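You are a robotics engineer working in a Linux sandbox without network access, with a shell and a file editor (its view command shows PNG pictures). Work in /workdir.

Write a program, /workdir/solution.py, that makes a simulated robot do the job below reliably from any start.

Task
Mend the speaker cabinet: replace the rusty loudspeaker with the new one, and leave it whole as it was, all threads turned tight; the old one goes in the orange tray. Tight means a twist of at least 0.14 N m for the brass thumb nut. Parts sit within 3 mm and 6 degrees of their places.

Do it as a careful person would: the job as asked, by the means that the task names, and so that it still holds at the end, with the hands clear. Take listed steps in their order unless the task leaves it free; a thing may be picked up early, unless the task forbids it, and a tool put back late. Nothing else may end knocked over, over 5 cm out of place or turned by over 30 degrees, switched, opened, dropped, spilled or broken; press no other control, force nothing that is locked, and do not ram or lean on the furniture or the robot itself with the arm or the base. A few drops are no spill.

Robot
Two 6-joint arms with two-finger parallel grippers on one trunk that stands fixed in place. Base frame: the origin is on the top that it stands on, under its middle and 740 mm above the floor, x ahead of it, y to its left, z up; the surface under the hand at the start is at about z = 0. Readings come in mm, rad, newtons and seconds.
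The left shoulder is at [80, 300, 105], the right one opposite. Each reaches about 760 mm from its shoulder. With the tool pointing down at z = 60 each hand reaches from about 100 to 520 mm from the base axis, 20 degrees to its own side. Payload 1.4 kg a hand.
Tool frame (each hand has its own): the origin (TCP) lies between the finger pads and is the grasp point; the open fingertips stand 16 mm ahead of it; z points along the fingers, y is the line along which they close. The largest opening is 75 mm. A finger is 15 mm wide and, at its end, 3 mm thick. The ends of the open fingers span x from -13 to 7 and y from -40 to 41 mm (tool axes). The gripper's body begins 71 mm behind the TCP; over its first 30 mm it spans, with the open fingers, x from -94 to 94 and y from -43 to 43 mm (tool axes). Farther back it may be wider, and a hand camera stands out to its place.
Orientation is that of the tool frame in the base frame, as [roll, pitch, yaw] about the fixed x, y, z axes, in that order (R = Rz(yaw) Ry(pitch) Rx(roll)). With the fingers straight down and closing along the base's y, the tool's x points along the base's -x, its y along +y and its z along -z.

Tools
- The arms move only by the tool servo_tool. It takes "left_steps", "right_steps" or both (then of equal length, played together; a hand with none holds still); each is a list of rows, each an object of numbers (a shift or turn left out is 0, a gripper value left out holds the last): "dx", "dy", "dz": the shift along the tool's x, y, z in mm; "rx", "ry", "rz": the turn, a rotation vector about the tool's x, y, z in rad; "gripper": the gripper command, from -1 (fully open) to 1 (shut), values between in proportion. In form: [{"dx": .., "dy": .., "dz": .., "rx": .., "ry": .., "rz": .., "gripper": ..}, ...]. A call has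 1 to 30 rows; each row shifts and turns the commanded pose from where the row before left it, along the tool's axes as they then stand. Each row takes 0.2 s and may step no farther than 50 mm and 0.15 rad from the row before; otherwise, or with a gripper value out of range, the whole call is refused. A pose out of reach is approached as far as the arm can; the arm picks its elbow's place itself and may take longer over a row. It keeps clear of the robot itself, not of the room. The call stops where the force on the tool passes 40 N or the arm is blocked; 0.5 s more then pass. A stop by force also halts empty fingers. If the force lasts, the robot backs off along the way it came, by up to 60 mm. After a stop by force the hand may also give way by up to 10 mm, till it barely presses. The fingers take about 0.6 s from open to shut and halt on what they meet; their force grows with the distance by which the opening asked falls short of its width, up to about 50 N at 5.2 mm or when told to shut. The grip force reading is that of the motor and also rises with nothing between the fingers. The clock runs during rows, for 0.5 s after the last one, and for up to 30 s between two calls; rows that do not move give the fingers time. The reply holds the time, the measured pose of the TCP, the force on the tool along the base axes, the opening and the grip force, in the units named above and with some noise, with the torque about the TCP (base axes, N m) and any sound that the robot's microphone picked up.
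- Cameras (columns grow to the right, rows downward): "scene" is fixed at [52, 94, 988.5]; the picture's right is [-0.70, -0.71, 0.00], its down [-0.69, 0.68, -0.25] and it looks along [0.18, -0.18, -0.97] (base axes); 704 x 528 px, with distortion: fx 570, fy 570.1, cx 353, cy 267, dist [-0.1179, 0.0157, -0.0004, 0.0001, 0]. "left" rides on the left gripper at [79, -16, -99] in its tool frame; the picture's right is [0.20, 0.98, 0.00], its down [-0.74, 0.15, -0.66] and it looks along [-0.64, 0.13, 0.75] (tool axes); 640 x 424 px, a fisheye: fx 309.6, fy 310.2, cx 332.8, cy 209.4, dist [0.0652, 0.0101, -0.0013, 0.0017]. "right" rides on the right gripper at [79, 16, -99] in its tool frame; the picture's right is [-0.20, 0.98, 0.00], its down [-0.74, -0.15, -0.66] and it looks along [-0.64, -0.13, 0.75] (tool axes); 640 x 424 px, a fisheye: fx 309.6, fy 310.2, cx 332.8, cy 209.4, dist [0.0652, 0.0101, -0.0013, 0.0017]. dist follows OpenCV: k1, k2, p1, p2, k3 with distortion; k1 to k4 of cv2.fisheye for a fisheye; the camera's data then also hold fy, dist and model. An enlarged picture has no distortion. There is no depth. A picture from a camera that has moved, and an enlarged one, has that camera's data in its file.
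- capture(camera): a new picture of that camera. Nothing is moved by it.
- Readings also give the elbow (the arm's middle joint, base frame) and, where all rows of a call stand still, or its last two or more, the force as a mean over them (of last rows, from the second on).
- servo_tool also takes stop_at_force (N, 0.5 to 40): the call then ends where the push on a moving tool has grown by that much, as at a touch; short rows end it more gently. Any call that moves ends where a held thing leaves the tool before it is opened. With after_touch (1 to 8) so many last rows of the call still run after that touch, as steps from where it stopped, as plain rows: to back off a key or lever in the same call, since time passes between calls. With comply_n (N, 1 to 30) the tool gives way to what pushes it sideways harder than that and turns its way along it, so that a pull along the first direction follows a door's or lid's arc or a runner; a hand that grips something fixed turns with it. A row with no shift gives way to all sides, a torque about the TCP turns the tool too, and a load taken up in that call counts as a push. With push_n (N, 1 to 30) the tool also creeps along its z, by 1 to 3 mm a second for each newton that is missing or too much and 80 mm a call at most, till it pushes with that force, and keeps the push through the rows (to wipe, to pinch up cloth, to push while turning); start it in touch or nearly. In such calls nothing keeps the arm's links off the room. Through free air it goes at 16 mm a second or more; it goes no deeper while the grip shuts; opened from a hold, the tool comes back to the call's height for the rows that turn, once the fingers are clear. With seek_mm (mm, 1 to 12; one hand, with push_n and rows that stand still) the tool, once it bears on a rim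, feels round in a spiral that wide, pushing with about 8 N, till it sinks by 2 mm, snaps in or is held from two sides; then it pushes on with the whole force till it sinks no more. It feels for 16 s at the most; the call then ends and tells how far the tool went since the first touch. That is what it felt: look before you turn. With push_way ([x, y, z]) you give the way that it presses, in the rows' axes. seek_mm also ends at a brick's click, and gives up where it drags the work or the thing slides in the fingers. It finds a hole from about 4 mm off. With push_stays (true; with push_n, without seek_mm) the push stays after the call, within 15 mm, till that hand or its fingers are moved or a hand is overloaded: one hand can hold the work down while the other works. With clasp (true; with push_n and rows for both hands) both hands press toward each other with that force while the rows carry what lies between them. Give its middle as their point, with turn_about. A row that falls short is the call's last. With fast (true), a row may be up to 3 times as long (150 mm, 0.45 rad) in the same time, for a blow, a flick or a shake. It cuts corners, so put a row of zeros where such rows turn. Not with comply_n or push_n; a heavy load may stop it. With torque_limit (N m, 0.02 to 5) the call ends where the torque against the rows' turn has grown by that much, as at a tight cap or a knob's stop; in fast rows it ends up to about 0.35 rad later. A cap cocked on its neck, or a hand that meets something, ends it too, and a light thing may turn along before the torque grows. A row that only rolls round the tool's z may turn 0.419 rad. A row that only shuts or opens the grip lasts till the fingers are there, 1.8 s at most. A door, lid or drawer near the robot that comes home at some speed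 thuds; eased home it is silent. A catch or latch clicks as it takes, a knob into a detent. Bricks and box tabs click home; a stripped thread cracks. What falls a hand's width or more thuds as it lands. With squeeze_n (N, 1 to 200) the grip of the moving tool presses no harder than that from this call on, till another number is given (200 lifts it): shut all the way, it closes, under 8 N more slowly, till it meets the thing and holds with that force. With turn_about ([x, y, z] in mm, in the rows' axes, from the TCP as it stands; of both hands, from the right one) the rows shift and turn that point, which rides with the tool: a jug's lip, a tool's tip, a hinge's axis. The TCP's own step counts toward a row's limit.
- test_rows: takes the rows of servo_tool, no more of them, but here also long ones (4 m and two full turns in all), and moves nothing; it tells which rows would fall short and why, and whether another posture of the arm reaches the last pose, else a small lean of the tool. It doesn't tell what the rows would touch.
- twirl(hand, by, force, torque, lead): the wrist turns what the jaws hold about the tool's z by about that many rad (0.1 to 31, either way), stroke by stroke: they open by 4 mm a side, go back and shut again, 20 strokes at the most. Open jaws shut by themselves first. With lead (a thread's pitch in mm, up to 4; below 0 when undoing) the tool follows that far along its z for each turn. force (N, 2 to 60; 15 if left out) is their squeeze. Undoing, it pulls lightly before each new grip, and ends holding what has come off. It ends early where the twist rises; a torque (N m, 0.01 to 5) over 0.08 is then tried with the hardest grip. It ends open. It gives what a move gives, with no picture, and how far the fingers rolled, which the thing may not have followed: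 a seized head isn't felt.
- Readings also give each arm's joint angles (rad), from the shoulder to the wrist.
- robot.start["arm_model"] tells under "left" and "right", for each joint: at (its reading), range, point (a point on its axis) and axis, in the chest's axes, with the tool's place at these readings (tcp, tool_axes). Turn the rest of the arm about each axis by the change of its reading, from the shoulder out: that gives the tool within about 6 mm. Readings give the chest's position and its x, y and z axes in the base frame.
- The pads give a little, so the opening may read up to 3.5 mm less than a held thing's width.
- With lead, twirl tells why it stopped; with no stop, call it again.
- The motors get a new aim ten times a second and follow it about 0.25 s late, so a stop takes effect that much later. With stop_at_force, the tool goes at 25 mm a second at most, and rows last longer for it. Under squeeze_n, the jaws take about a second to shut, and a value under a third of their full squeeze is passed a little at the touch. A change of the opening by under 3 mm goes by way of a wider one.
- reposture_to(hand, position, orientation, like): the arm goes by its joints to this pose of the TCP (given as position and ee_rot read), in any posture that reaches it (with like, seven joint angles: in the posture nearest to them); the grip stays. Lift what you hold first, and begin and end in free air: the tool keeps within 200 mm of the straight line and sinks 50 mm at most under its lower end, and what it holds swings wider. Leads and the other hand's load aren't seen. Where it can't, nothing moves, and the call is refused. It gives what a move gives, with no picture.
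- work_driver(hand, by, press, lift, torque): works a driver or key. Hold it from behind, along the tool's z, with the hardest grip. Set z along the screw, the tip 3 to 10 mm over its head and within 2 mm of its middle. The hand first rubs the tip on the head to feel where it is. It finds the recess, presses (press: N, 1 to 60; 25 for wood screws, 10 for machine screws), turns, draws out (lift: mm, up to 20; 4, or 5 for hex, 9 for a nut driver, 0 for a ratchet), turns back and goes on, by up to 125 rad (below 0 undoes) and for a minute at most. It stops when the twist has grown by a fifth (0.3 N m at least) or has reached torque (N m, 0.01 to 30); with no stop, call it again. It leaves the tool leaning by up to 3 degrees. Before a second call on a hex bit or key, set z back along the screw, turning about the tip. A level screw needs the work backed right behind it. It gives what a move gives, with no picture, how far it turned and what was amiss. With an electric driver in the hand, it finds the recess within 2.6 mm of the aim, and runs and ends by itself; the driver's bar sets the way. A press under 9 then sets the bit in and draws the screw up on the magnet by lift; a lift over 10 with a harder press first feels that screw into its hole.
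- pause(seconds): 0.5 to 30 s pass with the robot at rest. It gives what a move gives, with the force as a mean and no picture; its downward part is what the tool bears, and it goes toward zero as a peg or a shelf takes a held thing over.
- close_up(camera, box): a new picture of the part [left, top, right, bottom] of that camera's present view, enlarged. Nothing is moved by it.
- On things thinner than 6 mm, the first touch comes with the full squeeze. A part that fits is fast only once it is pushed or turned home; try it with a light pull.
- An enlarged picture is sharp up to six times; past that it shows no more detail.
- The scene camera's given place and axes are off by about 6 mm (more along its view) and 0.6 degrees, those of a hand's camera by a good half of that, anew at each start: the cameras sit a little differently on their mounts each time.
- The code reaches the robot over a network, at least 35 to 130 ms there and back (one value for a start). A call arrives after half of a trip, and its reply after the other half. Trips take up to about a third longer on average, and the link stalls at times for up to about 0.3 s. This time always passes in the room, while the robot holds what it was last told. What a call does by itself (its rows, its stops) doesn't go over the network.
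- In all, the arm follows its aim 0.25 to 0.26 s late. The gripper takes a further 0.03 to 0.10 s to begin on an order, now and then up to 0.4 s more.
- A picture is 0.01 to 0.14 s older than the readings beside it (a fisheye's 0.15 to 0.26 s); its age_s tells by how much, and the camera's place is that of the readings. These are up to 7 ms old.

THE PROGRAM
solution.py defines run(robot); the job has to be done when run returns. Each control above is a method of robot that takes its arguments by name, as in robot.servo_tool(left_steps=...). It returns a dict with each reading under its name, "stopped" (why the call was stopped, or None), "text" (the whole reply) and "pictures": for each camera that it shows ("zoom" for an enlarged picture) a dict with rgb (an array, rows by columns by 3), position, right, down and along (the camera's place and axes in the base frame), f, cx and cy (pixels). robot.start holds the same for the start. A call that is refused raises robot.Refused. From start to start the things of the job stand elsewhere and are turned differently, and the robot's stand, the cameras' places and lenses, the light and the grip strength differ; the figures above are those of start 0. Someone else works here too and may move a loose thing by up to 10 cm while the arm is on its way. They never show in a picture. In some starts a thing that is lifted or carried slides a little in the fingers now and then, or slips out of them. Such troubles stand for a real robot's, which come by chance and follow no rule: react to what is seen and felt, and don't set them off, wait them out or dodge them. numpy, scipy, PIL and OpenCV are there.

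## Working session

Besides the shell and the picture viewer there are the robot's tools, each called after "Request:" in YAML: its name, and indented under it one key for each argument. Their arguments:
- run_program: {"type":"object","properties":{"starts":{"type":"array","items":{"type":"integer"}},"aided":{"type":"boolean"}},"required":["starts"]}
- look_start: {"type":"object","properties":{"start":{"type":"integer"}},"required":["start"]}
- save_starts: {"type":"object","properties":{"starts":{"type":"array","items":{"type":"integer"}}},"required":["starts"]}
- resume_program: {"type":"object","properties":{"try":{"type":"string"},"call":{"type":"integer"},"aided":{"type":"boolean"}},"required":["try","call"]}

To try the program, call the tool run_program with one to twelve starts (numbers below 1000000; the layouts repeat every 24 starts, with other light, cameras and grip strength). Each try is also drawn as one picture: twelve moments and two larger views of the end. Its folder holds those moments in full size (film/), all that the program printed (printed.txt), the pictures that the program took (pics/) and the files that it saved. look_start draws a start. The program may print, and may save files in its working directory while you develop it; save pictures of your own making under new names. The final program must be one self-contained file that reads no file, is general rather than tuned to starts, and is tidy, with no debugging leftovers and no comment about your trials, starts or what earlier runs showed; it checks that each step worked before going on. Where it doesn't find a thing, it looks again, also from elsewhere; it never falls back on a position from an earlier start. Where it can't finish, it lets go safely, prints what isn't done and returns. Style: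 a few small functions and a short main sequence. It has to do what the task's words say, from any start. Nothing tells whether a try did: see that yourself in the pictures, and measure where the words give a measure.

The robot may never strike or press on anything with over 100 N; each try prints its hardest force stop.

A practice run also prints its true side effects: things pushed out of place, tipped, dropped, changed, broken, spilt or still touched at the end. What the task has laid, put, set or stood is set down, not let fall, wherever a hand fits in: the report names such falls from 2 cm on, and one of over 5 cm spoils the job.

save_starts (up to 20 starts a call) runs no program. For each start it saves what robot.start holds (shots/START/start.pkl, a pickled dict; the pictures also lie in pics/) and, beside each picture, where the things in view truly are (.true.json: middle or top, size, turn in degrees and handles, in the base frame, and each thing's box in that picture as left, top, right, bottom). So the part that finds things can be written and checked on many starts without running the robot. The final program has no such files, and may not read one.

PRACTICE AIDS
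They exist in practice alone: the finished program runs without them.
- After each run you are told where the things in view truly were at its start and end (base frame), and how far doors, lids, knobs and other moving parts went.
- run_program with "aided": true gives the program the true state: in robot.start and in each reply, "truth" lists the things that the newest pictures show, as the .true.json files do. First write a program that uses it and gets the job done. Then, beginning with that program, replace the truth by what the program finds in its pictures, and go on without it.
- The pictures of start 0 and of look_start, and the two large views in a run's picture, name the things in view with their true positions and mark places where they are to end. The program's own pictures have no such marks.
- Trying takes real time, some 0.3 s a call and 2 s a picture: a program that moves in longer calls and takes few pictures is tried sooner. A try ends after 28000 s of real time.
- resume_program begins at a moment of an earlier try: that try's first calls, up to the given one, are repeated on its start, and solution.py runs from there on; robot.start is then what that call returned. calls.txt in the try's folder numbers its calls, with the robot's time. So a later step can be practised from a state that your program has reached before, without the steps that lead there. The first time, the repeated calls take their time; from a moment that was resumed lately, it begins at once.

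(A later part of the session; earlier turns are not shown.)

Request:
run_program:
  starts: [112,113,114,115,116,117,118,119,120,121,122,123]

```text
start 112: the program ran to its end; ended at 1026 s after 844 calls; force stops 0; side effects: none; picture: runs/032_start112/film.png
truly, at the start (base frame, mm): speaker cabinet middle [211.0, -116.0, 36.0], turned -76.0 degrees; new loudspeaker middle [364.0, -330.0, 19.0], turned -82.0 degrees; clamp bar middle [211.0, -116.0, 53.0], turned -76.0 degrees; brass thumb nut middle [196.0, -57.0, 64.0], turned -76.0 degrees; brass thumb nut middle [225.0, -174.0, 64.0], turned -76.0 degrees; rusty loudspeaker middle [211.0, -116.0, 30.0], turned -76.0 degrees; orange tray top [285.0, 97.0, 4.0], turned -90.0 degrees; purple coil middle [412.0, 300.0, 36.0], turned -80.0 degrees; fuse plug middle [348.0, 300.0, 23.0], turned -90.0 degrees; green coil middle [476.0, 300.0, 36.0], turned -65.0 degrees; black fluted knob middle [412.0, 230.0, 30.0], turned -90.0 degrees; voltage plug middle [348.0, 230.0, 23.0], turned -90.0 degrees; yellow coil middle [476.0, 230.0, 36.0], turned -110.0 degrees; coil block middle [350.0, 265.0, 10.0], turned -90.0 degrees; dial bulb middle [284.0, 300.0, 27.0], turned -90.0 degrees; dial bulb middle [284.0, 230.0, 27.0], turned -90.0 degrees
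truly, at the end (base frame, mm): speaker cabinet middle [210.0, -115.0, 36.0], turned -77.0 degrees; new loudspeaker middle [209.0, -115.0, 30.0], turned -76.0 degrees; clamp bar middle [209.0, -116.0, 53.0], turned -77.0 degrees; brass thumb nut middle [197.0, -56.0, 64.0], turned 83.0 degrees; brass thumb nut middle [223.0, -173.0, 64.0], turned 42.0 degrees; rusty loudspeaker middle [285.0, 97.0, 23.0], turned -135.0 degrees; orange tray top [285.0, 97.0, 4.0], turned -90.0 degrees; purple coil middle [412.0, 300.0, 36.0], turned -80.0 degrees; fuse plug middle [348.0, 300.0, 23.0], turned -90.0 degrees; green coil middle [476.0, 300.0, 36.0], turned -65.0 degrees; black fluted knob middle [412.0, 230.0, 30.0], turned -90.0 degrees; voltage plug middle [348.0, 230.0, 23.0], turned -90.0 degrees; yellow coil middle [476.0, 230.0, 36.0], turned -110.0 degrees; coil block middle [350.0, 265.0, 10.0], turned -90.0 degrees; dial bulb middle [284.0, 300.0, 27.0], turned -90.0 degrees; dial bulb middle [284.0, 230.0, 27.0], turned -90.0 degrees
Starting over: the sightings of the cabinet disagree

start 113: the program ran to its end; ended at 1044 s after 821 calls; force stops 0; side effects: none; picture: runs/032_start113/film.png
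truly, at the start (base frame, mm): speaker cabinet middle [315.0, -316.0, 36.0], turned -83.0 degrees; new loudspeaker middle [234.0, -508.0, 19.0], turned -116.0 degrees; clamp bar middle [315.0, -316.0, 53.0], turned -83.0 degrees; brass thumb nut middle [307.0, -257.0, 64.0], turned -83.0 degrees; brass thumb nut middle [323.0, -376.0, 64.0], turned -83.0 degrees; rusty loudspeaker middle [315.0, -316.0, 30.0], turned -83.0 degrees; orange tray top [235.0, -103.0, 4.0], turned -90.0 degrees; loudspeaker leaflet middle [531.0, -363.0, 133.0], turned -93.0 degrees; valve radio chassis middle [250.0, 320.0, 44.0], turned -90.0 degrees; valve chassis leaflet middle [584.0, 320.0, 133.0], turned -90.0 degrees; green coil middle [426.0, 100.0, 36.0], turned -65.0 degrees; purple coil middle [362.0, 100.0, 36.0], turned -80.0 degrees; fuse plug middle [298.0, 100.0, 23.0], turned -90.0 degrees; coil block middle [300.0, 65.0, 10.0], turned -90.0 degrees; yellow coil middle [426.0, 30.0, 36.0], turned -110.0 degrees; orange tray middle [235.0, -103.0, 13.0], turned -90.0 degrees
truly, at the end (base frame, mm): speaker cabinet middle [317.0, -316.0, 36.0], turned -83.0 degrees; new loudspeaker middle [316.0, -315.0, 30.0], turned -84.0 degrees; clamp bar middle [316.0, -315.0, 53.0], turned -83.0 degrees; brass thumb nut middle [309.0, -256.0, 64.0], turned 127.0 degrees; brass thumb nut middle [324.0, -375.0, 64.0], turned 88.0 degrees; rusty loudspeaker middle [235.0, -104.0, 23.0], turned 45.0 degrees; orange tray top [235.0, -103.0, 4.0], turned -90.0 degrees; valve radio chassis middle [250.0, 320.0, 44.0], turned -90.0 degrees; valve chassis leaflet middle [584.0, 320.0, 133.0], turned -90.0 degrees; orange tray middle [235.0, -103.0, 13.0], turned -90.0 degrees;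 green coil middle [426.0, 100.0, 36.0], turned -65.0 degrees; purple coil middle [362.0, 100.0, 36.0], turned -80.0 degrees; fuse plug middle [298.0, 100.0, 23.0], turned -90.0 degrees; dial bulb middle [234.0, 100.0, 27.0], turned -90.0 degrees; coil block middle [300.0, 65.0, 10.0], turned -90.0 degrees; yellow coil middle [426.0, 30.0, 36.0], turned -110.0 degrees

start 114: the program ran to its end; ended at 1004 s after 809 calls; force stops 0; side effects: none; picture: runs/032_start114/film.png
truly, at the start (base frame, mm): speaker cabinet middle [346.0, -202.0, 36.0], turned -102.0 degrees; new loudspeaker middle [201.0, -398.0, 19.0], turned 67.0 degrees; clamp bar middle [346.0, -202.0, 53.0], turned -102.0 degrees; brass thumb nut middle [359.0, -143.0, 64.0], turned -102.0 degrees; brass thumb nut middle [334.0, -261.0, 64.0], turned -102.0 degrees; rusty loudspeaker middle [346.0, -202.0, 30.0], turned -102.0 degrees; orange tray top [285.0, -3.0, 4.0], turned -90.0 degrees; purple coil middle [412.0, 200.0, 36.0], turned -80.0 degrees; fuse plug middle [348.0, 200.0, 23.0], turned -90.0 degrees; green coil middle [476.0, 200.0, 36.0], turned -65.0 degrees; valve radio chassis middle [300.0, 420.0, 44.0], turned -90.0 degrees; dial bulb middle [284.0, 200.0, 27.0], turned -90.0 degrees; coil block middle [350.0, 165.0, 10.0], turned -90.0 degrees; black fluted knob middle [412.0, 130.0, 30.0], turned -90.0 degrees; voltage plug middle [348.0, 130.0, 23.0], turned -90.0 degrees; yellow coil middle [476.0, 130.0, 36.0], turned -110.0 degrees
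truly, at the end (base frame, mm): speaker cabinet middle [347.0, -202.0, 36.0], turned -102.0 degrees; new loudspeaker middle [346.0, -202.0, 30.0], turned -165.0 degrees; clamp bar middle [347.0, -202.0, 53.0], turned -102.0 degrees; brass thumb nut middle [359.0, -143.0, 64.0], turned 7.0 degrees; brass thumb nut middle [334.0, -261.0, 64.0], turned 60.0 degrees; rusty loudspeaker middle [285.0, -4.0, 23.0], turned -135.0 degrees; orange tray top [285.0, -3.0, 4.0], turned -90.0 degrees; purple coil middle [412.0, 200.0, 36.0], turned -80.0 degrees; fuse plug middle [348.0, 200.0, 23.0], turned -90.0 degrees; green coil middle [476.0, 200.0, 36.0], turned -65.0 degrees; valve radio chassis middle [300.0, 420.0, 44.0], turned -90.0 degrees; dial bulb middle [284.0, 200.0, 27.0], turned -90.0 degrees; coil block middle [350.0, 165.0, 10.0], turned -90.0 degrees; black fluted knob middle [412.0, 130.0, 30.0], turned -90.0 degrees; voltage plug middle [348.0, 130.0, 23.0], turned -90.0 degrees; yellow coil middle [476.0, 130.0, 36.0], turned -110.0 degrees

start 115: the program ran to its end; ended at 901 s after 795 calls; force stops 0; side effects: none; picture: runs/032_start115/film.png
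truly, at the start (base frame, mm): speaker cabinet middle [273.0, -292.0, 36.0], turned -93.0 degrees; new loudspeaker middle [152.0, -484.0, 19.0], turned -124.0 degrees; clamp bar middle [273.0, -292.0, 53.0], turned -93.0 degrees; brass thumb nut middle [276.0, -232.0, 64.0], turned -93.0 degrees; brass thumb nut middle [269.0, -352.0, 64.0], turned -93.0 degrees; rusty loudspeaker middle [273.0, -292.0, 30.0], turned -93.0 degrees; orange tray top [285.0, -103.0, 4.0], turned -90.0 degrees; valve radio chassis middle [300.0, 320.0, 44.0], turned -90.0 degrees; loudspeaker leaflet middle [534.0, -340.0, 133.0], turned -78.0 degrees; purple coil middle [412.0, 100.0, 36.0], turned -80.0 degrees; fuse plug middle [348.0, 100.0, 23.0], turned -90.0 degrees; green coil middle [476.0, 100.0, 36.0], turned -65.0 degrees; valve chassis leaflet middle [634.0, 320.0, 133.0], turned -90.0 degrees; dial bulb middle [284.0, 100.0, 27.0], turned -90.0 degrees; orange tray middle [285.0, -103.0, 13.0], turned -90.0 degrees; coil block middle [350.0, 65.0, 10.0], turned -90.0 degrees
truly, at the end (base frame, mm): speaker cabinet middle [274.0, -292.0, 36.0], turned -94.0 degrees; new loudspeaker middle [275.0, -293.0, 30.0], turned -154.0 degrees; clamp bar middle [71.0, -162.0, 5.0], turned -90.0 degrees; brass thumb nut middle [261.0, -446.0, 7.0], turned 56.0 degrees; brass thumb nut middle [323.0, -450.0, 7.0], turned 56.0 degrees; rusty loudspeaker middle [284.0, -103.0, 23.0], turned -135.0 degrees; orange tray top [285.0, -103.0, 4.0], turned -90.0 degrees; valve radio chassis middle [300.0, 320.0, 44.0], turned -90.0 degrees; orange tray middle [285.0, -103.0, 13.0], turned -90.0 degrees; purple coil middle [412.0, 100.0, 36.0], turned -80.0 degrees; fuse plug middle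 [348.0, 100.0, 23.0], turned -90.0 degrees; green coil middle [476.0, 100.0, 36.0], turned -65.0 degrees; valve chassis leaflet middle [634.0, 320.0, 133.0], turned -90.0 degrees; dial bulb middle [284.0, 100.0, 27.0], turned -90.0 degrees; coil block middle [350.0, 65.0, 10.0], turned -90.0 degrees; brown fluted knob middle [220.0, 100.0, 30.0], turned -90.0 degrees
Starting over: the sightings of the cabinet disagree
Starting over: the clamp bar isn't where it was
Starting over: the hand doesn't get to the clamp bar
Starting over: the hand doesn't get to the clamp bar
Starting over: the hand doesn't get to the clamp bar
Starting over: the hand doesn't get to the clamp bar
Starting over: the hand doesn't get to the clamp bar
Starting over: the hand doesn't get to the clamp bar
Starting over: the hand doesn't get to the clamp bar
Starting over: the hand doesn't get to the clamp bar
Starting over: the hand doesn't get to the clamp bar
Starting over: the hand doesn't get to the clamp bar
Starting over: the hand doesn't get to the clamp bar
Stopped: it failed again and again. Not done: put the clamp bar on; screw a thumb nut tight; screw a thumb nut tight.

start 116: the program ran to its end; ended at 1176 s after 975 calls; force stops 0; side effects: none; picture: runs/032_start116/film.png
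truly, at the start (base frame, mm): speaker cabinet middle [331.0, -190.0, 36.0], turned -89.0 degrees; new loudspeaker middle [178.0, -434.0, 19.0], turned -74.0 degrees; clamp bar middle [331.0, -190.0, 53.0], turned -89.0 degrees; brass thumb nut middle [330.0, -130.0, 64.0], turned -89.0 degrees; brass thumb nut middle [332.0, -250.0, 64.0], turned -89.0 degrees; rusty loudspeaker middle [331.0, -190.0, 30.0], turned -89.0 degrees; orange tray top [285.0, -3.0, 4.0], turned -90.0 degrees; purple coil middle [412.0, 200.0, 36.0], turned -80.0 degrees; fuse plug middle [348.0, 200.0, 23.0], turned -90.0 degrees; green coil middle [476.0, 200.0, 36.0], turned -65.0 degrees; loudspeaker leaflet middle [573.0, -288.0, 133.0], turned -85.0 degrees; valve radio chassis middle [300.0, 420.0, 44.0], turned -90.0 degrees; dial bulb middle [284.0, 200.0, 27.0], turned -90.0 degrees; coil block middle [350.0, 165.0, 10.0], turned -90.0 degrees; black fluted knob middle [412.0, 130.0, 30.0], turned -90.0 degrees; voltage plug middle [348.0, 130.0, 23.0], turned -90.0 degrees
truly, at the end (base frame, mm): speaker cabinet middle [293.0, -312.0, 36.0], turned -138.0 degrees; new loudspeaker middle [293.0, -312.0, 30.0], turned -131.0 degrees; clamp bar middle [293.0, -312.0, 53.0], turned -138.0 degrees; brass thumb nut middle [338.0, -272.0, 64.0], turned 27.0 degrees; brass thumb nut middle [249.0, -353.0, 65.0], turned 156.0 degrees; rusty loudspeaker middle [292.0, 11.0, 23.0], turned -91.0 degrees; orange tray top [290.0, 12.0, 4.0], turned -91.0 degrees; purple coil middle [412.0, 200.0, 36.0], turned -80.0 degrees; fuse plug middle [348.0, 200.0, 23.0], turned -90.0 degrees; green coil middle [476.0, 200.0, 36.0], turned -65.0 degrees; valve radio chassis middle [300.0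, 420.0, 44.0], turned -90.0 degrees; dial bulb middle [284.0, 200.0, 27.0], turned -90.0 degrees; coil block middle [350.0, 165.0, 10.0], turned -90.0 degrees; black fluted knob middle [412.0, 130.0, 30.0], turned -90.0 degrees; voltage plug middle [348.0, 130.0, 23.0], turned -90.0 degrees; yellow coil middle [476.0, 130.0, 36.0], turned -110.0 degrees
Starting over: the thumb nut doesn't show on its stud
Starting over: the thumb nut isn't well between the fingers
Starting over: the thumb nut doesn't come up
Starting over: the cabinet isn't where it was
Starting over: the cabinet isn't where it was
Starting over: the cabinet isn't where it was
Starting over: the place for the thumb nut isn't free
Starting over: the cabinet isn't where it was
Starting over: the place for the thumb nut isn't free
Starting over: the place for the thumb nut isn't free
Starting over: the place for the thumb nut isn't free
Starting over: the thumb nut doesn't go into its place
Stopped: it failed again and again. Not done: screw a thumb nut tight.

start 117: the program ran to its end; ended at 996 s after 854 calls; force stops 0; side effects: none; picture: runs/032_start117/film.png
truly, at the start (base frame, mm): speaker cabinet middle [303.0, -98.0, 36.0], turned -86.0 degrees; new loudspeaker middle [373.0, -330.0, 19.0], turned -129.0 degrees; clamp bar middle [303.0, -98.0, 53.0], turned -86.0 degrees; brass thumb nut middle [299.0, -38.0, 64.0], turned -86.0 degrees; brass thumb nut middle [307.0, -158.0, 64.0], turned -86.0 degrees; rusty loudspeaker middle [303.0, -98.0, 30.0], turned -86.0 degrees; orange tray top [285.0, 97.0, 4.0], turned -90.0 degrees; purple coil middle [412.0, 300.0, 36.0], turned -80.0 degrees; fuse plug middle [348.0, 300.0, 23.0], turned -90.0 degrees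; green coil middle [476.0, 300.0, 36.0], turned -65.0 degrees; black fluted knob middle [412.0, 230.0, 30.0], turned -90.0 degrees; voltage plug middle [348.0, 230.0, 23.0], turned -90.0 degrees; yellow coil middle [476.0, 230.0, 36.0], turned -110.0 degrees; coil block middle [350.0, 265.0, 10.0], turned -90.0 degrees; dial bulb middle [284.0, 300.0, 27.0], turned -90.0 degrees; dial bulb middle [284.0, 230.0, 27.0], turned -90.0 degrees
truly, at the end (base frame, mm): speaker cabinet middle [304.0, -98.0, 36.0], turned -86.0 degrees; new loudspeaker middle [304.0, -98.0, 30.0], turned -29.0 degrees; clamp bar middle [305.0, -99.0, 53.0], turned -86.0 degrees; brass thumb nut middle [300.0, -39.0, 64.0], turned 78.0 degrees; brass thumb nut middle [308.0, -158.0, 64.0], turned 77.0 degrees; rusty loudspeaker middle [285.0, 100.0, 23.0], turned -90.0 degrees; orange tray top [285.0, 97.0, 4.0], turned -90.0 degrees; purple coil middle [412.0, 300.0, 36.0], turned -80.0 degrees; fuse plug middle [348.0, 300.0, 23.0], turned -90.0 degrees; green coil middle [476.0, 300.0, 36.0], turned -65.0 degrees; black fluted knob middle [412.0, 230.0, 30.0], turned -90.0 degrees; voltage plug middle [348.0, 230.0, 23.0], turned -90.0 degrees; coil block middle [350.0, 265.0, 10.0], turned -90.0 degrees; yellow coil middle [476.0, 230.0, 36.0], turned -110.0 degrees; dial bulb middle [284.0, 300.0, 27.0], turned -90.0 degrees; dial bulb middle [284.0, 230.0, 27.0], turned -90.0 degrees
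Starting over: the new loudspeaker doesn't sit in its place

start 118: the program ran to its end; ended at 1071 s after 869 calls; force stops 0; side effects: none; picture: runs/032_start118/film.png
truly, at the start (base frame, mm): speaker cabinet middle [265.0, -356.0, 36.0], turned -103.0 degrees; new loudspeaker middle [176.0, -551.0, 19.0], turned -16.0 degrees; clamp bar middle [265.0, -356.0, 53.0], turned -103.0 degrees; brass thumb nut middle [278.0, -297.0, 64.0], turned -103.0 degrees; brass thumb nut middle [251.0, -414.0, 64.0], turned -103.0 degrees; rusty loudspeaker middle [265.0, -356.0, 30.0], turned -103.0 degrees; orange tray top [285.0, -103.0, 4.0], turned -90.0 degrees; valve radio chassis middle [300.0, 320.0, 44.0], turned -90.0 degrees; loudspeaker leaflet middle [532.0, -248.0, 133.0], turned -97.0 degrees; purple coil middle [412.0, 100.0, 36.0], turned -80.0 degrees; fuse plug middle [348.0, 100.0, 23.0], turned -90.0 degrees; green coil middle [476.0, 100.0, 36.0], turned -65.0 degrees; valve chassis leaflet middle [634.0, 320.0, 133.0], turned -90.0 degrees; dial bulb middle [284.0, 100.0, 27.0], turned -90.0 degrees; orange tray middle [285.0, -103.0, 13.0], turned -90.0 degrees; coil block middle [350.0, 65.0, 10.0], turned -90.0 degrees
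truly, at the end (base frame, mm): speaker cabinet middle [266.0, -355.0, 36.0], turned -104.0 degrees; new loudspeaker middle [265.0, -355.0, 30.0], turned 18.0 degrees; clamp bar middle [266.0, -355.0, 53.0], turned -104.0 degrees; brass thumb nut middle [280.0, -296.0, 64.0], turned 68.0 degrees; brass thumb nut middle [252.0, -413.0, 64.0], turned 17.0 degrees; rusty loudspeaker middle [284.0, -104.0, 23.0], turned -135.0 degrees; orange tray top [285.0, -103.0, 4.0], turned -90.0 degrees; valve radio chassis middle [300.0, 320.0, 44.0], turned -90.0 degrees; orange tray middle [285.0, -103.0, 13.0], turned -90.0 degrees; purple coil middle [412.0, 100.0, 36.0], turned -80.0 degrees; fuse plug middle [348.0, 100.0, 23.0], turned -90.0 degrees; green coil middle [476.0, 100.0, 36.0], turned -65.0 degrees; valve chassis leaflet middle [634.0, 320.0, 133.0], turned -90.0 degrees; dial bulb middle [284.0, 100.0, 27.0], turned -90.0 degrees; coil block middle [350.0, 65.0, 10.0], turned -90.0 degrees; loudspeaker leaflet middle [532.0, -248.0, 133.0], turned -97.0 degrees

start 119: the program ran to its end; ended at 1039 s after 904 calls; force stops 0; side effects: none; picture: runs/032_start119/film.png
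truly, at the start (base frame, mm): speaker cabinet middle [314.0, -97.0, 36.0], turned -84.0 degrees; new loudspeaker middle [269.0, -332.0, 19.0], turned -131.0 degrees; clamp bar middle [314.0, -97.0, 53.0], turned -84.0 degrees; brass thumb nut middle [308.0, -38.0, 64.0], turned -84.0 degrees; brass thumb nut middle [320.0, -157.0, 64.0], turned -84.0 degrees; rusty loudspeaker middle [314.0, -97.0, 30.0], turned -84.0 degrees; orange tray top [285.0, 97.0, 4.0], turned -90.0 degrees; purple coil middle [412.0, 300.0, 36.0], turned -80.0 degrees; fuse plug middle [348.0, 300.0, 23.0], turned -90.0 degrees; green coil middle [476.0, 300.0, 36.0], turned -65.0 degrees; black fluted knob middle [412.0, 230.0, 30.0], turned -90.0 degrees; voltage plug middle [348.0, 230.0, 23.0], turned -90.0 degrees; yellow coil middle [476.0, 230.0, 36.0], turned -110.0 degrees; coil block middle [350.0, 265.0, 10.0], turned -90.0 degrees; dial bulb middle [284.0, 300.0, 27.0], turned -90.0 degrees; dial bulb middle [284.0, 230.0, 27.0], turned -90.0 degrees
truly, at the end (base frame, mm): speaker cabinet middle [314.0, -98.0, 36.0], turned -84.0 degrees; new loudspeaker middle [314.0, -98.0, 30.0], turned -25.0 degrees; clamp bar middle [315.0, -99.0, 53.0], turned -84.0 degrees; brass thumb nut middle [309.0, -38.0, 64.0], turned 120.0 degrees; brass thumb nut middle [320.0, -158.0, 64.0], turned 72.0 degrees; rusty loudspeaker middle [285.0, 97.0, 23.0], turned -90.0 degrees; orange tray top [285.0, 97.0, 4.0], turned -90.0 degrees; purple coil middle [412.0, 300.0, 36.0], turned -80.0 degrees; fuse plug middle [348.0, 300.0, 23.0], turned -90.0 degrees; green coil middle [476.0, 300.0, 36.0], turned -65.0 degrees; black fluted knob middle [412.0, 230.0, 30.0], turned -90.0 degrees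; voltage plug middle [348.0, 230.0, 23.0], turned -90.0 degrees; yellow coil middle [476.0, 230.0, 36.0], turned -110.0 degrees; coil block middle [350.0, 265.0, 10.0], turned -90.0 degrees; dial bulb middle [284.0, 300.0, 27.0], turned -90.0 degrees; dial bulb middle [284.0, 230.0, 27.0], turned -90.0 degrees

start 120: the program ran to its end; ended at 1000 s after 865 calls; force stops 0; side effects: none; picture: runs/032_start120/film.png
truly, at the start (base frame, mm): speaker cabinet middle [289.0, -101.0, 36.0], turned -78.0 degrees; new loudspeaker middle [229.0, -344.0, 19.0], turned 179.0 degrees; clamp bar middle [289.0, -101.0, 53.0], turned -78.0 degrees; brass thumb nut middle [277.0, -42.0, 64.0], turned -78.0 degrees; brass thumb nut middle [301.0, -160.0, 64.0], turned -78.0 degrees; rusty loudspeaker middle [289.0, -101.0, 30.0], turned -78.0 degrees; orange tray top [285.0, 97.0, 4.0], turned -90.0 degrees; purple coil middle [412.0, 300.0, 36.0], turned -80.0 degrees; fuse plug middle [348.0, 300.0, 23.0], turned -90.0 degrees; green coil middle [476.0, 300.0, 36.0], turned -65.0 degrees; black fluted knob middle [412.0, 230.0, 30.0], turned -90.0 degrees; voltage plug middle [348.0, 230.0, 23.0], turned -90.0 degrees; coil block middle [350.0, 265.0, 10.0], turned -90.0 degrees; yellow coil middle [476.0, 230.0, 36.0], turned -110.0 degrees; dial bulb middle [284.0, 300.0, 27.0], turned -90.0 degrees; dial bulb middle [284.0, 230.0, 27.0], turned -90.0 degrees
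truly, at the end (base frame, mm): speaker cabinet middle [289.0, -101.0, 36.0], turned -78.0 degrees; new loudspeaker middle [289.0, -100.0, 30.0], turned -79.0 degrees; clamp bar middle [290.0, -102.0, 53.0], turned -78.0 degrees; brass thumb nut middle [277.0, -42.0, 64.0], turned -15.0 degrees; brass thumb nut middle [302.0, -160.0, 64.0], turned 81.0 degrees; rusty loudspeaker middle [286.0, 95.0, 23.0], turned -92.0 degrees; orange tray top [285.0, 97.0, 4.0], turned -90.0 degrees; purple coil middle [412.0, 300.0, 36.0], turned -80.0 degrees; fuse plug middle [348.0, 300.0, 23.0], turned -90.0 degrees; green coil middle [476.0, 300.0, 36.0], turned -65.0 degrees; black fluted knob middle [412.0, 230.0, 30.0], turned -90.0 degrees; voltage plug middle [348.0, 230.0, 23.0], turned -90.0 degrees; coil block middle [350.0, 265.0, 10.0], turned -90.0 degrees; yellow coil middle [476.0, 230.0, 36.0], turned -110.0 degrees; dial bulb middle [284.0, 300.0, 27.0], turned -90.0 degrees; dial bulb middle [284.0, 230.0, 27.0], turned -90.0 degrees
Starting over: the thumb nut doesn't show on its stud

start 121: the program ran to its end; ended at 1020 s after 858 calls; force stops 0; side effects: none; picture: runs/032_start121/film.png
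truly, at the start (base frame, mm): speaker cabinet middle [323.0, -352.0, 36.0], turned -87.0 degrees; new loudspeaker middle [402.0, -574.0, 19.0], turned 57.0 degrees; clamp bar middle [323.0, -352.0, 53.0], turned -87.0 degrees; brass thumb nut middle [320.0, -292.0, 64.0], turned -87.0 degrees; brass thumb nut middle [326.0, -412.0, 64.0], turned -87.0 degrees; rusty loudspeaker middle [323.0, -352.0, 30.0], turned -87.0 degrees; orange tray top [285.0, -153.0, 4.0], turned -90.0 degrees; valve radio chassis middle [300.0, 270.0, 44.0], turned -90.0 degrees; valve chassis leaflet middle [634.0, 270.0, 133.0], turned -90.0 degrees; purple coil middle [412.0, 50.0, 36.0], turned -80.0 degrees; fuse plug middle [348.0, 50.0, 23.0], turned -90.0 degrees; green coil middle [476.0, 50.0, 36.0], turned -65.0 degrees; dial bulb middle [284.0, 50.0, 27.0], turned -90.0 degrees; coil block middle [350.0, 15.0, 10.0], turned -90.0 degrees; brown fluted knob middle [220.0, 50.0, 30.0], turned -90.0 degrees; black fluted knob middle [412.0, -20.0, 30.0], turned -90.0 degrees
truly, at the end (base frame, mm): speaker cabinet middle [323.0, -352.0, 36.0], turned -87.0 degrees; new loudspeaker middle [323.0, -351.0, 30.0], turned 152.0 degrees; clamp bar middle [324.0, -352.0, 53.0], turned -87.0 degrees; brass thumb nut middle [321.0, -292.0, 64.0], turned 72.0 degrees; brass thumb nut middle [326.0, -412.0, 64.0], turned 13.0 degrees; rusty loudspeaker middle [286.0, -154.0, 23.0], turned 45.0 degrees; orange tray top [285.0, -153.0, 4.0], turned -90.0 degrees; valve radio chassis middle [300.0, 270.0, 44.0], turned -90.0 degrees; orange tray middle [285.0, -153.0, 13.0], turned -90.0 degrees; valve chassis leaflet middle [634.0, 270.0, 133.0], turned -90.0 degrees; purple coil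 middle [412.0, 50.0, 36.0], turned -80.0 degrees; brown fluted knob middle [220.0, -20.0, 30.0], turned -90.0 degrees; dial bulb middle [284.0, -20.0, 27.0], turned -90.0 degrees; fuse plug middle [348.0, 50.0, 23.0], turned -90.0 degrees; green coil middle [476.0, 50.0, 36.0], turned -65.0 degrees; voltage plug middle [348.0, -20.0, 23.0], turned -90.0 degrees

start 122: the program ran to its end; ended at 1008 s after 870 calls; force stops 0; side effects: none; picture: runs/032_start122/film.png
truly, at the start (base frame, mm): speaker cabinet middle [234.0, -351.0, 36.0], turned -97.0 degrees; new loudspeaker middle [207.0, -583.0, 19.0], turned -92.0 degrees; clamp bar middle [234.0, -351.0, 53.0], turned -97.0 degrees; brass thumb nut middle [241.0, -292.0, 64.0], turned -97.0 degrees; brass thumb nut middle [227.0, -411.0, 64.0], turned -97.0 degrees; rusty loudspeaker middle [234.0, -351.0, 30.0], turned -97.0 degrees; orange tray top [235.0, -153.0, 4.0], turned -90.0 degrees; loudspeaker leaflet middle [535.0, -303.0, 133.0], turned -89.0 degrees; valve radio chassis middle [250.0, 270.0, 44.0], turned -90.0 degrees; valve chassis leaflet middle [584.0, 270.0, 133.0], turned -90.0 degrees; orange tray middle [235.0, -153.0, 13.0], turned -90.0 degrees; green coil middle [426.0, 50.0, 36.0], turned -65.0 degrees; purple coil middle [362.0, 50.0, 36.0], turned -80.0 degrees; fuse plug middle [298.0, 50.0, 23.0], turned -90.0 degrees; yellow coil middle [426.0, -20.0, 36.0], turned -110.0 degrees; black fluted knob middle [362.0, -20.0, 30.0], turned -90.0 degrees
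truly, at the end (base frame, mm): speaker cabinet middle [235.0, -348.0, 36.0], turned -96.0 degrees; new loudspeaker middle [236.0, -348.0, 30.0], turned 145.0 degrees; clamp bar middle [235.0, -347.0, 53.0], turned -96.0 degrees; brass thumb nut middle [241.0, -288.0, 64.0], turned 75.0 degrees; brass thumb nut middle [229.0, -408.0, 64.0], turned 69.0 degrees; rusty loudspeaker middle [235.0, -153.0, 23.0], turned 45.0 degrees; orange tray top [235.0, -153.0, 4.0], turned -90.0 degrees; orange tray middle [235.0, -153.0, 13.0], turned -90.0 degrees; valve radio chassis middle [250.0, 270.0, 44.0], turned -90.0 degrees; valve chassis leaflet middle [584.0, 270.0, 133.0], turned -90.0 degrees; dial bulb middle [234.0, -20.0, 27.0], turned -90.0 degrees; green coil middle [426.0, 50.0, 36.0], turned -65.0 degrees; voltage plug middle [298.0, -20.0, 23.0], turned -90.0 degrees; purple coil middle [362.0, 50.0, 36.0], turned -80.0 degrees; brown fluted knob middle [170.0, -20.0, 30.0], turned -90.0 degrees; black fluted knob middle [362.0, -20.0, 30.0], turned -90.0 degrees

start 123: the program ran to its end; ended at 999 s after 826 calls; force stops 0; side effects: none; picture: runs/032_start123/film.png
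truly, at the start (base frame, mm): speaker cabinet middle [246.0, -111.0, 36.0], turned -86.0 degrees; new loudspeaker middle [250.0, -330.0, 19.0], turned 177.0 degrees; clamp bar middle [246.0, -111.0, 53.0], turned -86.0 degrees; brass thumb nut middle [242.0, -51.0, 64.0], turned -86.0 degrees; brass thumb nut middle [250.0, -171.0, 64.0], turned -86.0 degrees; rusty loudspeaker middle [246.0, -111.0, 30.0], turned -86.0 degrees; orange tray top [285.0, 97.0, 4.0], turned -90.0 degrees; purple coil middle [412.0, 300.0, 36.0], turned -80.0 degrees; fuse plug middle [348.0, 300.0, 23.0], turned -90.0 degrees; green coil middle [476.0, 300.0, 36.0], turned -65.0 degrees; black fluted knob middle [412.0, 230.0, 30.0], turned -90.0 degrees; voltage plug middle [348.0, 230.0, 23.0], turned -90.0 degrees; yellow coil middle [476.0, 230.0, 36.0], turned -110.0 degrees; coil block middle [350.0, 265.0, 10.0], turned -90.0 degrees; dial bulb middle [284.0, 300.0, 27.0], turned -90.0 degrees; dial bulb middle [284.0, 230.0, 27.0], turned -90.0 degrees
truly, at the end (base frame, mm): speaker cabinet middle [246.0, -112.0, 36.0], turned -87.0 degrees; new loudspeaker middle [246.0, -110.0, 30.0], turned -87.0 degrees; clamp bar middle [246.0, -112.0, 53.0], turned -87.0 degrees; brass thumb nut middle [243.0, -52.0, 64.0], turned 83.0 degrees; brass thumb nut middle [249.0, -172.0, 64.0], turned 73.0 degrees; rusty loudspeaker middle [286.0, 96.0, 23.0], turned -135.0 degrees; orange tray top [285.0, 97.0, 4.0], turned -90.0 degrees; purple coil middle [412.0, 300.0, 36.0], turned -80.0 degrees; fuse plug middle [348.0, 300.0, 23.0], turned -90.0 degrees; green coil middle [476.0, 300.0, 36.0], turned -65.0 degrees; black fluted knob middle [412.0, 230.0, 30.0], turned -90.0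 degrees; voltage plug middle [348.0, 230.0, 23.0], turned -90.0 degrees; yellow coil middle [476.0, 230.0, 36.0], turned -110.0 degrees; coil block middle [350.0, 265.0, 10.0], turned -90.0 degrees; dial bulb middle [284.0, 300.0, 27.0], turned -90.0 degrees; dial bulb middle [284.0, 230.0, 27.0], turned -90.0 degrees
```

```bash
cd /workdir; for s in 112 115 117 120; do echo "== $s"; grep -n "!\|\* \| end \|Error\|calibrate" runs/032_start$s/trace.txt | cut -c1-220 | head -14; done; echo; grep -n "!\|\* \| end \|Error\|=====" runs/032_start116/trace.txt | cut -c1-200 | head -50
```

```text
== 112
12:  29.1   21   < calibrate  [ 217.9 -109.8   -1.2  -76.1] =  [ 0.21  0.99  0.22  1.65 -3.1  -2.17] [  8.58 -10.48  -1.75] [ 206.6 -116.8    0.   -73.6] miss 10.32 mount [-3.85 -1.91  5.16] [0.78, 0.78, 0.78, 0.78, 0.78
13:  29.1   21  ! survey the sightings of the cabinet disagree
24:  60.4   42   < calibrate  [ 206.2 -116.4   -0.4  -73.4] =  [-0.02 -0.17 -0.16  2.79 -2.82 -1.17] [10.99 -7.93 -8.68] [ 209.9 -116.8    0.   -75. ] miss 1.03 mount [-3.7  -2.19  5.19] [0.84, 0.84, 0.84, 0.84, 0.84, 0.
444:1026.3  844  end fmax 21.47812841008266 real 1226 cpu 31
== 115
12:  28.6   21   < calibrate  [ 271.2 -290.8   -0.9  -90.5] =  [ 0.12 -0.74 -0.21 -0.69  0.15  1.13] [-3.31 -1.45 -4.07] [ 273.7 -293.     0.   -93.2] miss 9.09 mount [ 4.29  1.44 -3.68] [0.61, 0.61, 0.61, 0.61, 0.61, 0.
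13:  28.6   21  ! survey the sightings of the cabinet disagree
24:  57.5   42   < calibrate  [ 273.6 -291.9    1.8  -93.1] =  [ 0.    0.15 -0.83 -0.4   0.01  0.94] [-4.38 -0.38 -6.2 ] [ 273.2 -292.     0.   -93.2] miss 0.68 mount [ 4.19  1.08 -3.87] [0.83, 0.83, 0.83, 0.83, 0.83, 0.
276: 626.3  488   ! line_up the clamp bar isn't where it was
277: 626.3  488  ! pick the clamp bar isn't where it was
287: 640.2  498    * ["right hand out of reach, approached as far as the arm can: row 7 (row 7: the arm would meet the robot's body; short by 4.0 mm and 0.0 rad)"] [-1.1, 0.2, 1.4]
289: 643.7  500    * ["right hand out of reach, approached as far as the arm can: row 1 (row 1: the arm would meet the robot's body; short by 4.0 mm and 0.0 rad)"] [-0.6, -0.2, 1.7]
291: 644.6  502    * ["right hand out of reach, approached as far as the arm can: row 1 (row 1: the arm would meet the robot's body; short by 4.0 mm and 0.0 rad)"] [0.2, -0.1, 1.2]
293: 645.6  504    * ["right hand out of reach, approached as far as the arm can: row 1 (row 1: the arm would meet the robot's body; short by 4.0 mm and 0.0 rad)"] [0.3, -0.8, 0.7]
295: 646.5  506    * ["right hand out of reach, approached as far as the arm can: row 1 (row 1: the arm would meet the robot's body; short by 4.0 mm and 0.0 rad)"] [-0.5, 0.4, 1.7]
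297: 647.5  508    * ["right hand out of reach, approached as far as the arm can: row 1 (row 1: the arm would meet the robot's body; short by 4.0 mm and 0.0 rad)"] [0.1, -0.4, 0.7]
299: 648.4  510    * ["right hand out of reach, approached as far as the arm can: row 1 (row 1: the arm would meet the robot's body; short by 4.0 mm and 0.0 rad)"] [-0.3, -1.6, 1.6]
301: 649.3  512    * ["right hand out of reach, approached as far as the arm can: row 1 (row 1: the arm would meet the robot's body; short by 4.0 mm and 0.0 rad)"] [-0.8, 0.0, 0.5]
303: 650.2  513   ! line_up the hand doesn't get to the clamp bar
== 117
12:  27.6   21   < calibrate  [ 299.6 -103.6    0.6  -83.2] =  [ 0.    0.   -0.15 -1.67  0.74  2.41] [-6.81 -0.42 -3.64] [304.9 -98.6   0.  -85.9] miss 0.77 mount [-5.64 -2.08  6.7 ] [0.63, 0.82, 0.63, 0.63, 0.82, 0.63, 
461: 996.0  854  end fmax 17.049926686059383 real 1213 cpu 38
== 120
12:  27.6   21   < calibrate  [ 288.9 -106.1   -0.2  -72.5] =  [-0.02 -1.    0.18 -0.11 -1.47  4.5 ] [ 0.44 -9.13 -8.44] [ 288.1 -104.5    0.   -77.3] miss 1.32 mount [-1.89 -1.02  6.35] [0.75, 0.75, 0.75, 0.75, 0.75, 0.
44:  76.4   63  ! take_nut the thumb nut doesn't show on its stud
453: 999.6  865  end fmax 20.299261070295145 real 1226 cpu 27

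1:   0.0    0  ===== survey
29:  49.4   37  ===== take_off nut -60.0
95: 245.2  183  ===== take_off nut 60.0
162: 451.0  340  ===== park bar
187: 491.8  375  ===== bring rusty Place[0. 0. 4. 0.]
220: 537.3  420  ===== bring new Place[ 0.   0.  12.1  0. ]
256: 588.0  469  ===== bring bar Place[ 0.   0.  49.3  0. ]
293: 639.4  527  ===== put_on nut -60.0
362: 846.4  694  ===== put_on nut 60.0
427:1023.5  843  ! take_nut the thumb nut doesn't show on its stud
438:1054.3  865  ! take_nut the thumb nut isn't well between the fingers
457:1082.5  891  ! pick the thumb nut doesn't come up
480:1104.4  915  ! put the cabinet isn't where it was
486:1109.3  919  ! put the cabinet isn't where it was
492:1112.9  923  ! put the cabinet isn't where it was
498:1118.3  927  ! put the place for the thumb nut isn't free
504:1124.6  931  ! put the cabinet isn't where it was
513:1129.1  937   ! put the place for the thumb nut isn't free
514:1129.1  937  ! put the place for the thumb nut isn't free
520:1136.8  941  ! put the place for the thumb nut isn't free
529:1142.6  947   ! put the place for the thumb nut isn't free
530:1142.6  947  ! put the place for the thumb nut isn't free
540:1149.1  955    * ["stopped in row 4 (right hand): the force on the tool changed by as much as was asked; the commanded pose now lies on the row's line, as far along as the tool got"] [-1.8, -0.9, 
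542:1157.5  959   ! put the thumb nut doesn't go into its place
543:1157.5  959  ! put the thumb nut doesn't go into its place
549:1161.4  963  ! put the place for the thumb nut isn't free
553:1176.3  975  end fmax 21.968158775828254 real 1438 cpu 34
```

View /workdir/runs/032_start116/film.png

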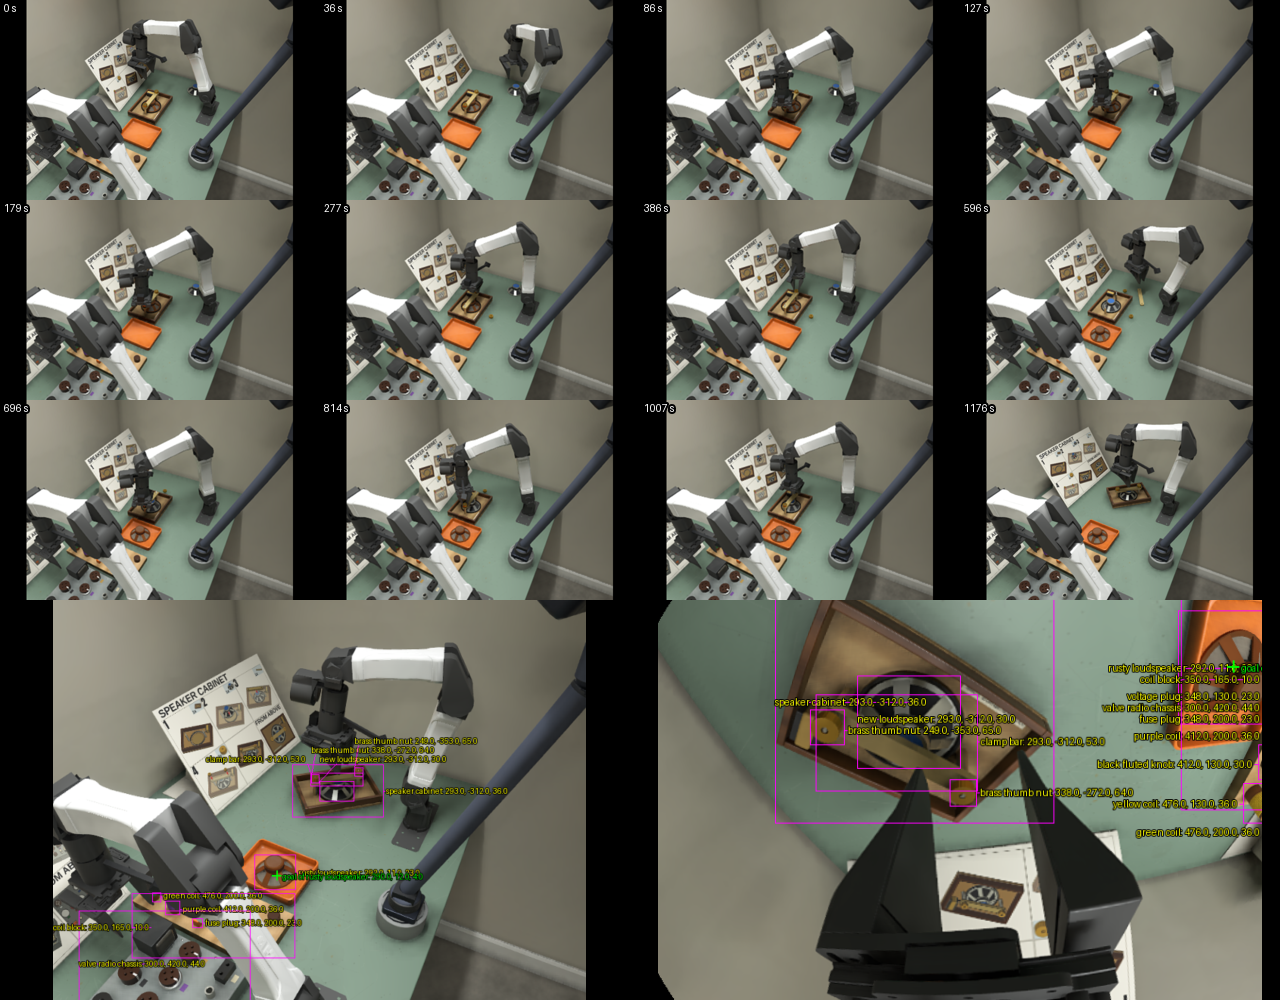

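```bash
cd /workdir; sed -n 415,482p runs/032_start116/trace.txt | cut -c1-230
```

```text
 970.2  804  < take_nut nut 60.0 1.4 30 = 59.4 [0.81, 0.81, 0.92] [60.48 -0.19 77.18] [ 331.5 -189.8   -0.   -87.8] 
 972.8  805  < stroke 60.0 1.4 -1.4 -1.5 = None F [3.5, 0.3, 6.4] Mz 0.05 w 20.8 
 981.3  813  < take_nut nut 60.0 1.4 30 = 59.11 [0.82, 0.82, 0.91] [59.62  0.3  76.28] [ 331.3 -190.4    0.6  -87.4] 
 984.0  814  < stroke 60.0 1.4 -1.4 -1.5 = None F [4.9, 0.0, 0.8] Mz 0.08 w 21.1 
 989.4  818  < take_nut nut 60.0 1.4 30 = 58.86 [0.82, 0.82, 0.92] [61.35 -0.12 75.74] [ 331.8 -189.5    0.   -87.7] 
 992.0  819  < stroke 60.0 1.4 -1.4 -1.5 = None F [3.3, -1.9, 4.4] Mz 0.06 w 20.5 
 999.1  825  < take_nut nut 60.0 1.4 30 = 58.47 [0.82, 0.81, 0.87] [60.16  0.39 76.53] [ 330.  -189.8    0.1  -86.6] 
1002.8  826  < stroke 60.0 1.4 -1.4 -1.5 = None F [3.4, -0.9, 6.1] Mz 0.02 w 20.5 
1009.1  831  < take_nut nut 60.0 1.4 30 = 58.56 [0.81, 0.81, 0.88] [60.45  0.66 77.04] [ 330.6 -189.7   -0.5  -87.3] 
1012.3  832  < stroke 60.0 1.4 -1.4 -1.5 = None F [2.7, -1.2, 7.5] Mz 0.06 w 20.8 
1020.1  839  < take_nut nut 60.0 1.4 30 = 56.35 [0.78, 0.34, 0.75] [62.4   4.   70.87] [ 326.7 -194.4   -3.1  -87.3] 
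1021.1  840  < stroke 60.0 1.4 -1.4 -1.5 = stopped in row 3 (right hand): the torque grew by the amount asked; the commanded pose is now the measured one F [2.7, 1.7, 4.1] Mz -0.05 w 21.1 stopped in row 3 (right hand): the torque 
1023.5  843  ! take_nut the thumb nut doesn't show on its stud
1023.5  843  tighten 0.05 []
1023.5  843  > find nut
1029.7  846   < travel [ 335.4 -258.   115.  -171.3] = None [ 1.75  0.01 -2.26] 
1029.7  847   < spot cabinet  0 =  [0.66, 0.1, 0.3, 0.84, 0.64] [ 332.3 -191.7    0.3  -89.1] 
1029.7  847   < spot nut  150 =  [0.95, 0.94] [ 333.8 -251.3   58.2  -89.1] 
1035.5  849   < travel [ 333.1 -251.5   75.7  -89.8] = None [0.55 0.79 1.53] 
1036.3  851    < spot cabinet  =  [0.76, 0.76] [ 332.2 -191.     0.1  -88.9] 
1036.3  851   < line_up cabinet [60.   0.  97.3 -0.7] 1.5 = None [-0.28  1.28 -1.16  0.25  0.07 -0.08]
1040.0  855  < take_nut nut 60.0 1.4 30 = 57.81 [0.82, 0.82, 0.83] [60.09  0.14 75.16] [ 332.5 -190.4   -0.4  -89. ] 
1043.6  856  < stroke 60.0 1.4 -1.4 -1.5 = None F [1.8, -0.9, 5.8] Mz 0.08 w 20.8 
1054.3  865  ! take_nut the thumb nut isn't well between the fingers
1054.3  865  > find nut
1061.2  868   < travel [ 331.1 -254.4  115.   143.7] = None [0.41 0.25 0.21] 
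1061.2  869   < spot cabinet  0 =  [0.89, 0.42, 0.74, 0.08, 0.05] [ 329.7 -194.5    0.3  -88.8] 
1061.2  869   < spot nut  150 =  [0.27, 0.27, 0.74] [ 297.  -267.8   58.2  -88.8] 
1062.9  870   < travel [ 297.  -267.8  115.   141.9] = None [-0.65 -0.62 -0.48] 
1062.9  871   < spot cabinet  0 =  [0.09, 0.1] [ 329.7 -194.5    0.3  -88.8] 
1062.9  871   < spot nut  150 =  [0.81, 0.81] [ 296.9 -267.8   58.2  -88.8] 
1062.9  871  < choose_grasp nut Place[60.   0.  63.2  0. ] = [ -0.   -0.   17.5 -90. ] skew 0.00 hand z [ 0.  0. -1.] y [-0.02  1.    0.  ] room 14
1062.9  871  > pick nut [ -0.   -0.   17.5 -90. ]
1067.8  873   < travel [ 296.9 -267.8   75.7 -178.8] = None [ 1.03  0.75 -1.62] 
1067.8  874   < spot nut  =  [0.93, 0.93] [ 296.7 -266.5   58.2  -88.8] 
1068.8  876    < spot nut  =  [0.95, 0.95] [ 296.8 -265.9   58.2  -88.8] 
1068.8  876   < line_up nut [ -0.   -0.   37.5 -90. ] 2 = None [ 0.18  1.22  0.19 -0.1  -0.42  0.1 ]
1070.3  878    < spot nut  =  [0.93, 0.93] [ 296.7 -265.7   58.2  -88.8] 
1070.3  878   < line_up nut [ -0.   -0.   17.5 -90. ] 1 = None [ 0.22  0.24 -1.49 -0.21  0.09 -0.19]
1072.8  881   < spot cabinet  0 =  [0.11, 0.1] [ 329.7 -194.5    0.3  -88.8] 
1076.3  884   lower [ 1.8 -0.7  2.2]-6.4 [ 1.7 -0.9  0.3]3.5 [ 1.2 -1.5 -1.1]19.9
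1076.3  884   > let_go
1082.5  891  ! pick the thumb nut doesn't come up
1082.5  891  > find nut
1087.2  894   < travel [ 298.  -267.2  115.  -126.3] = None [ 0.52 -0.16 -1.06] 
1087.2  895   < spot cabinet  0 =  [0.17, 0.11] [ 329.7 -194.5    0.3  -88.8] 
1087.2  895   < spot nut  150 =  [0.98, 0.98] [ 300.  -267.3   58.2  -88.8] 
1087.2  895  < choose_grasp nut Place[60.   0.  63.2  0. ] = [  0.   -0.   17.5 -67.5] skew 0.00 hand z [ 0.  0. -1.] y [-0.4   0.92  0.  ] room 17
1087.2  895  > pick nut [  0.   -0.   17.5 -67.5]
1091.5  897   < travel [ 300.  -267.3   75.7 -156.3] = None [ 1.06 -0.64  0.51] 
1091.5  898   < spot nut  =  [0.93, 0.93] [ 299.8 -270.    58.2  -88.8] 
1092.5  900    < spot nut  =  [0.95, 0.94] [ 299.5 -269.7   58.2  -88.8] 
1092.5  900   < line_up nut [  0.   -0.   37.5 -67.5] 2 = None [ 0.44 -0.39 -1.03 -0.13 -0.14  0.19]
1094.0  902    < spot nut  =  [0.89, 0.89] [ 299.9 -269.    58.2  -88.8] 
1094.9  904    < spot nut  =  [0.83, 0.83] [ 299.8 -269.3   58.2  -88.8] 
1095.9  906    < spot nut  =  [0.82, 0.82] [ 300.1 -268.2   58.2  -88.8] 
1095.9  906   < line_up nut [  0.   -0.   17.5 -67.5] 1 = None [ 0.09  0.88  0.4  -0.03  0.08 -0.21]
1098.6  909   < spot cabinet  0 =  [0.13, 0.1] [ 329.7 -194.5    0.3  -88.8] 
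1100.9  911   < spot cabinet  0 =  [0.21, 0.11] [ 329.7 -194.5    0.3  -88.8] 
1100.9  911  < pick nut [  0.   -0.   17.5 -67.5] = None F [-2.1, 1.2, -16.7] Mz 0.01 w 20.5 
1100.9  911  > put Place[60.   0.  63.2  0. ]
1101.8  913   < check_hold =  [0.78] [ 1.48  0.4  15.97] tilt [-7.15  0.02]
1101.8  913   < choose_goal Place[60.   0.  63.2  0. ] =  [60.   0.  63.2 45. ] tilt 0.00 room 13
1104.4  914   < travel [ 331.1 -255.1   79.5 -111.1] = None [10.69  7.76 -2.94] 
1104.4  915   < spot cabinet  =  [0.29, 0.17, 0.4] [ 329.7 -194.5    0.3  -88.8] 
1104.4  915  ! put the cabinet isn't where it was
1104.4  915  > put Place[60.   0.  63.2  0. ]
1105.5  917   < check_hold =  [0.81] [ 2.63  0.32 16.01] tilt [-13.86   0.05]
```

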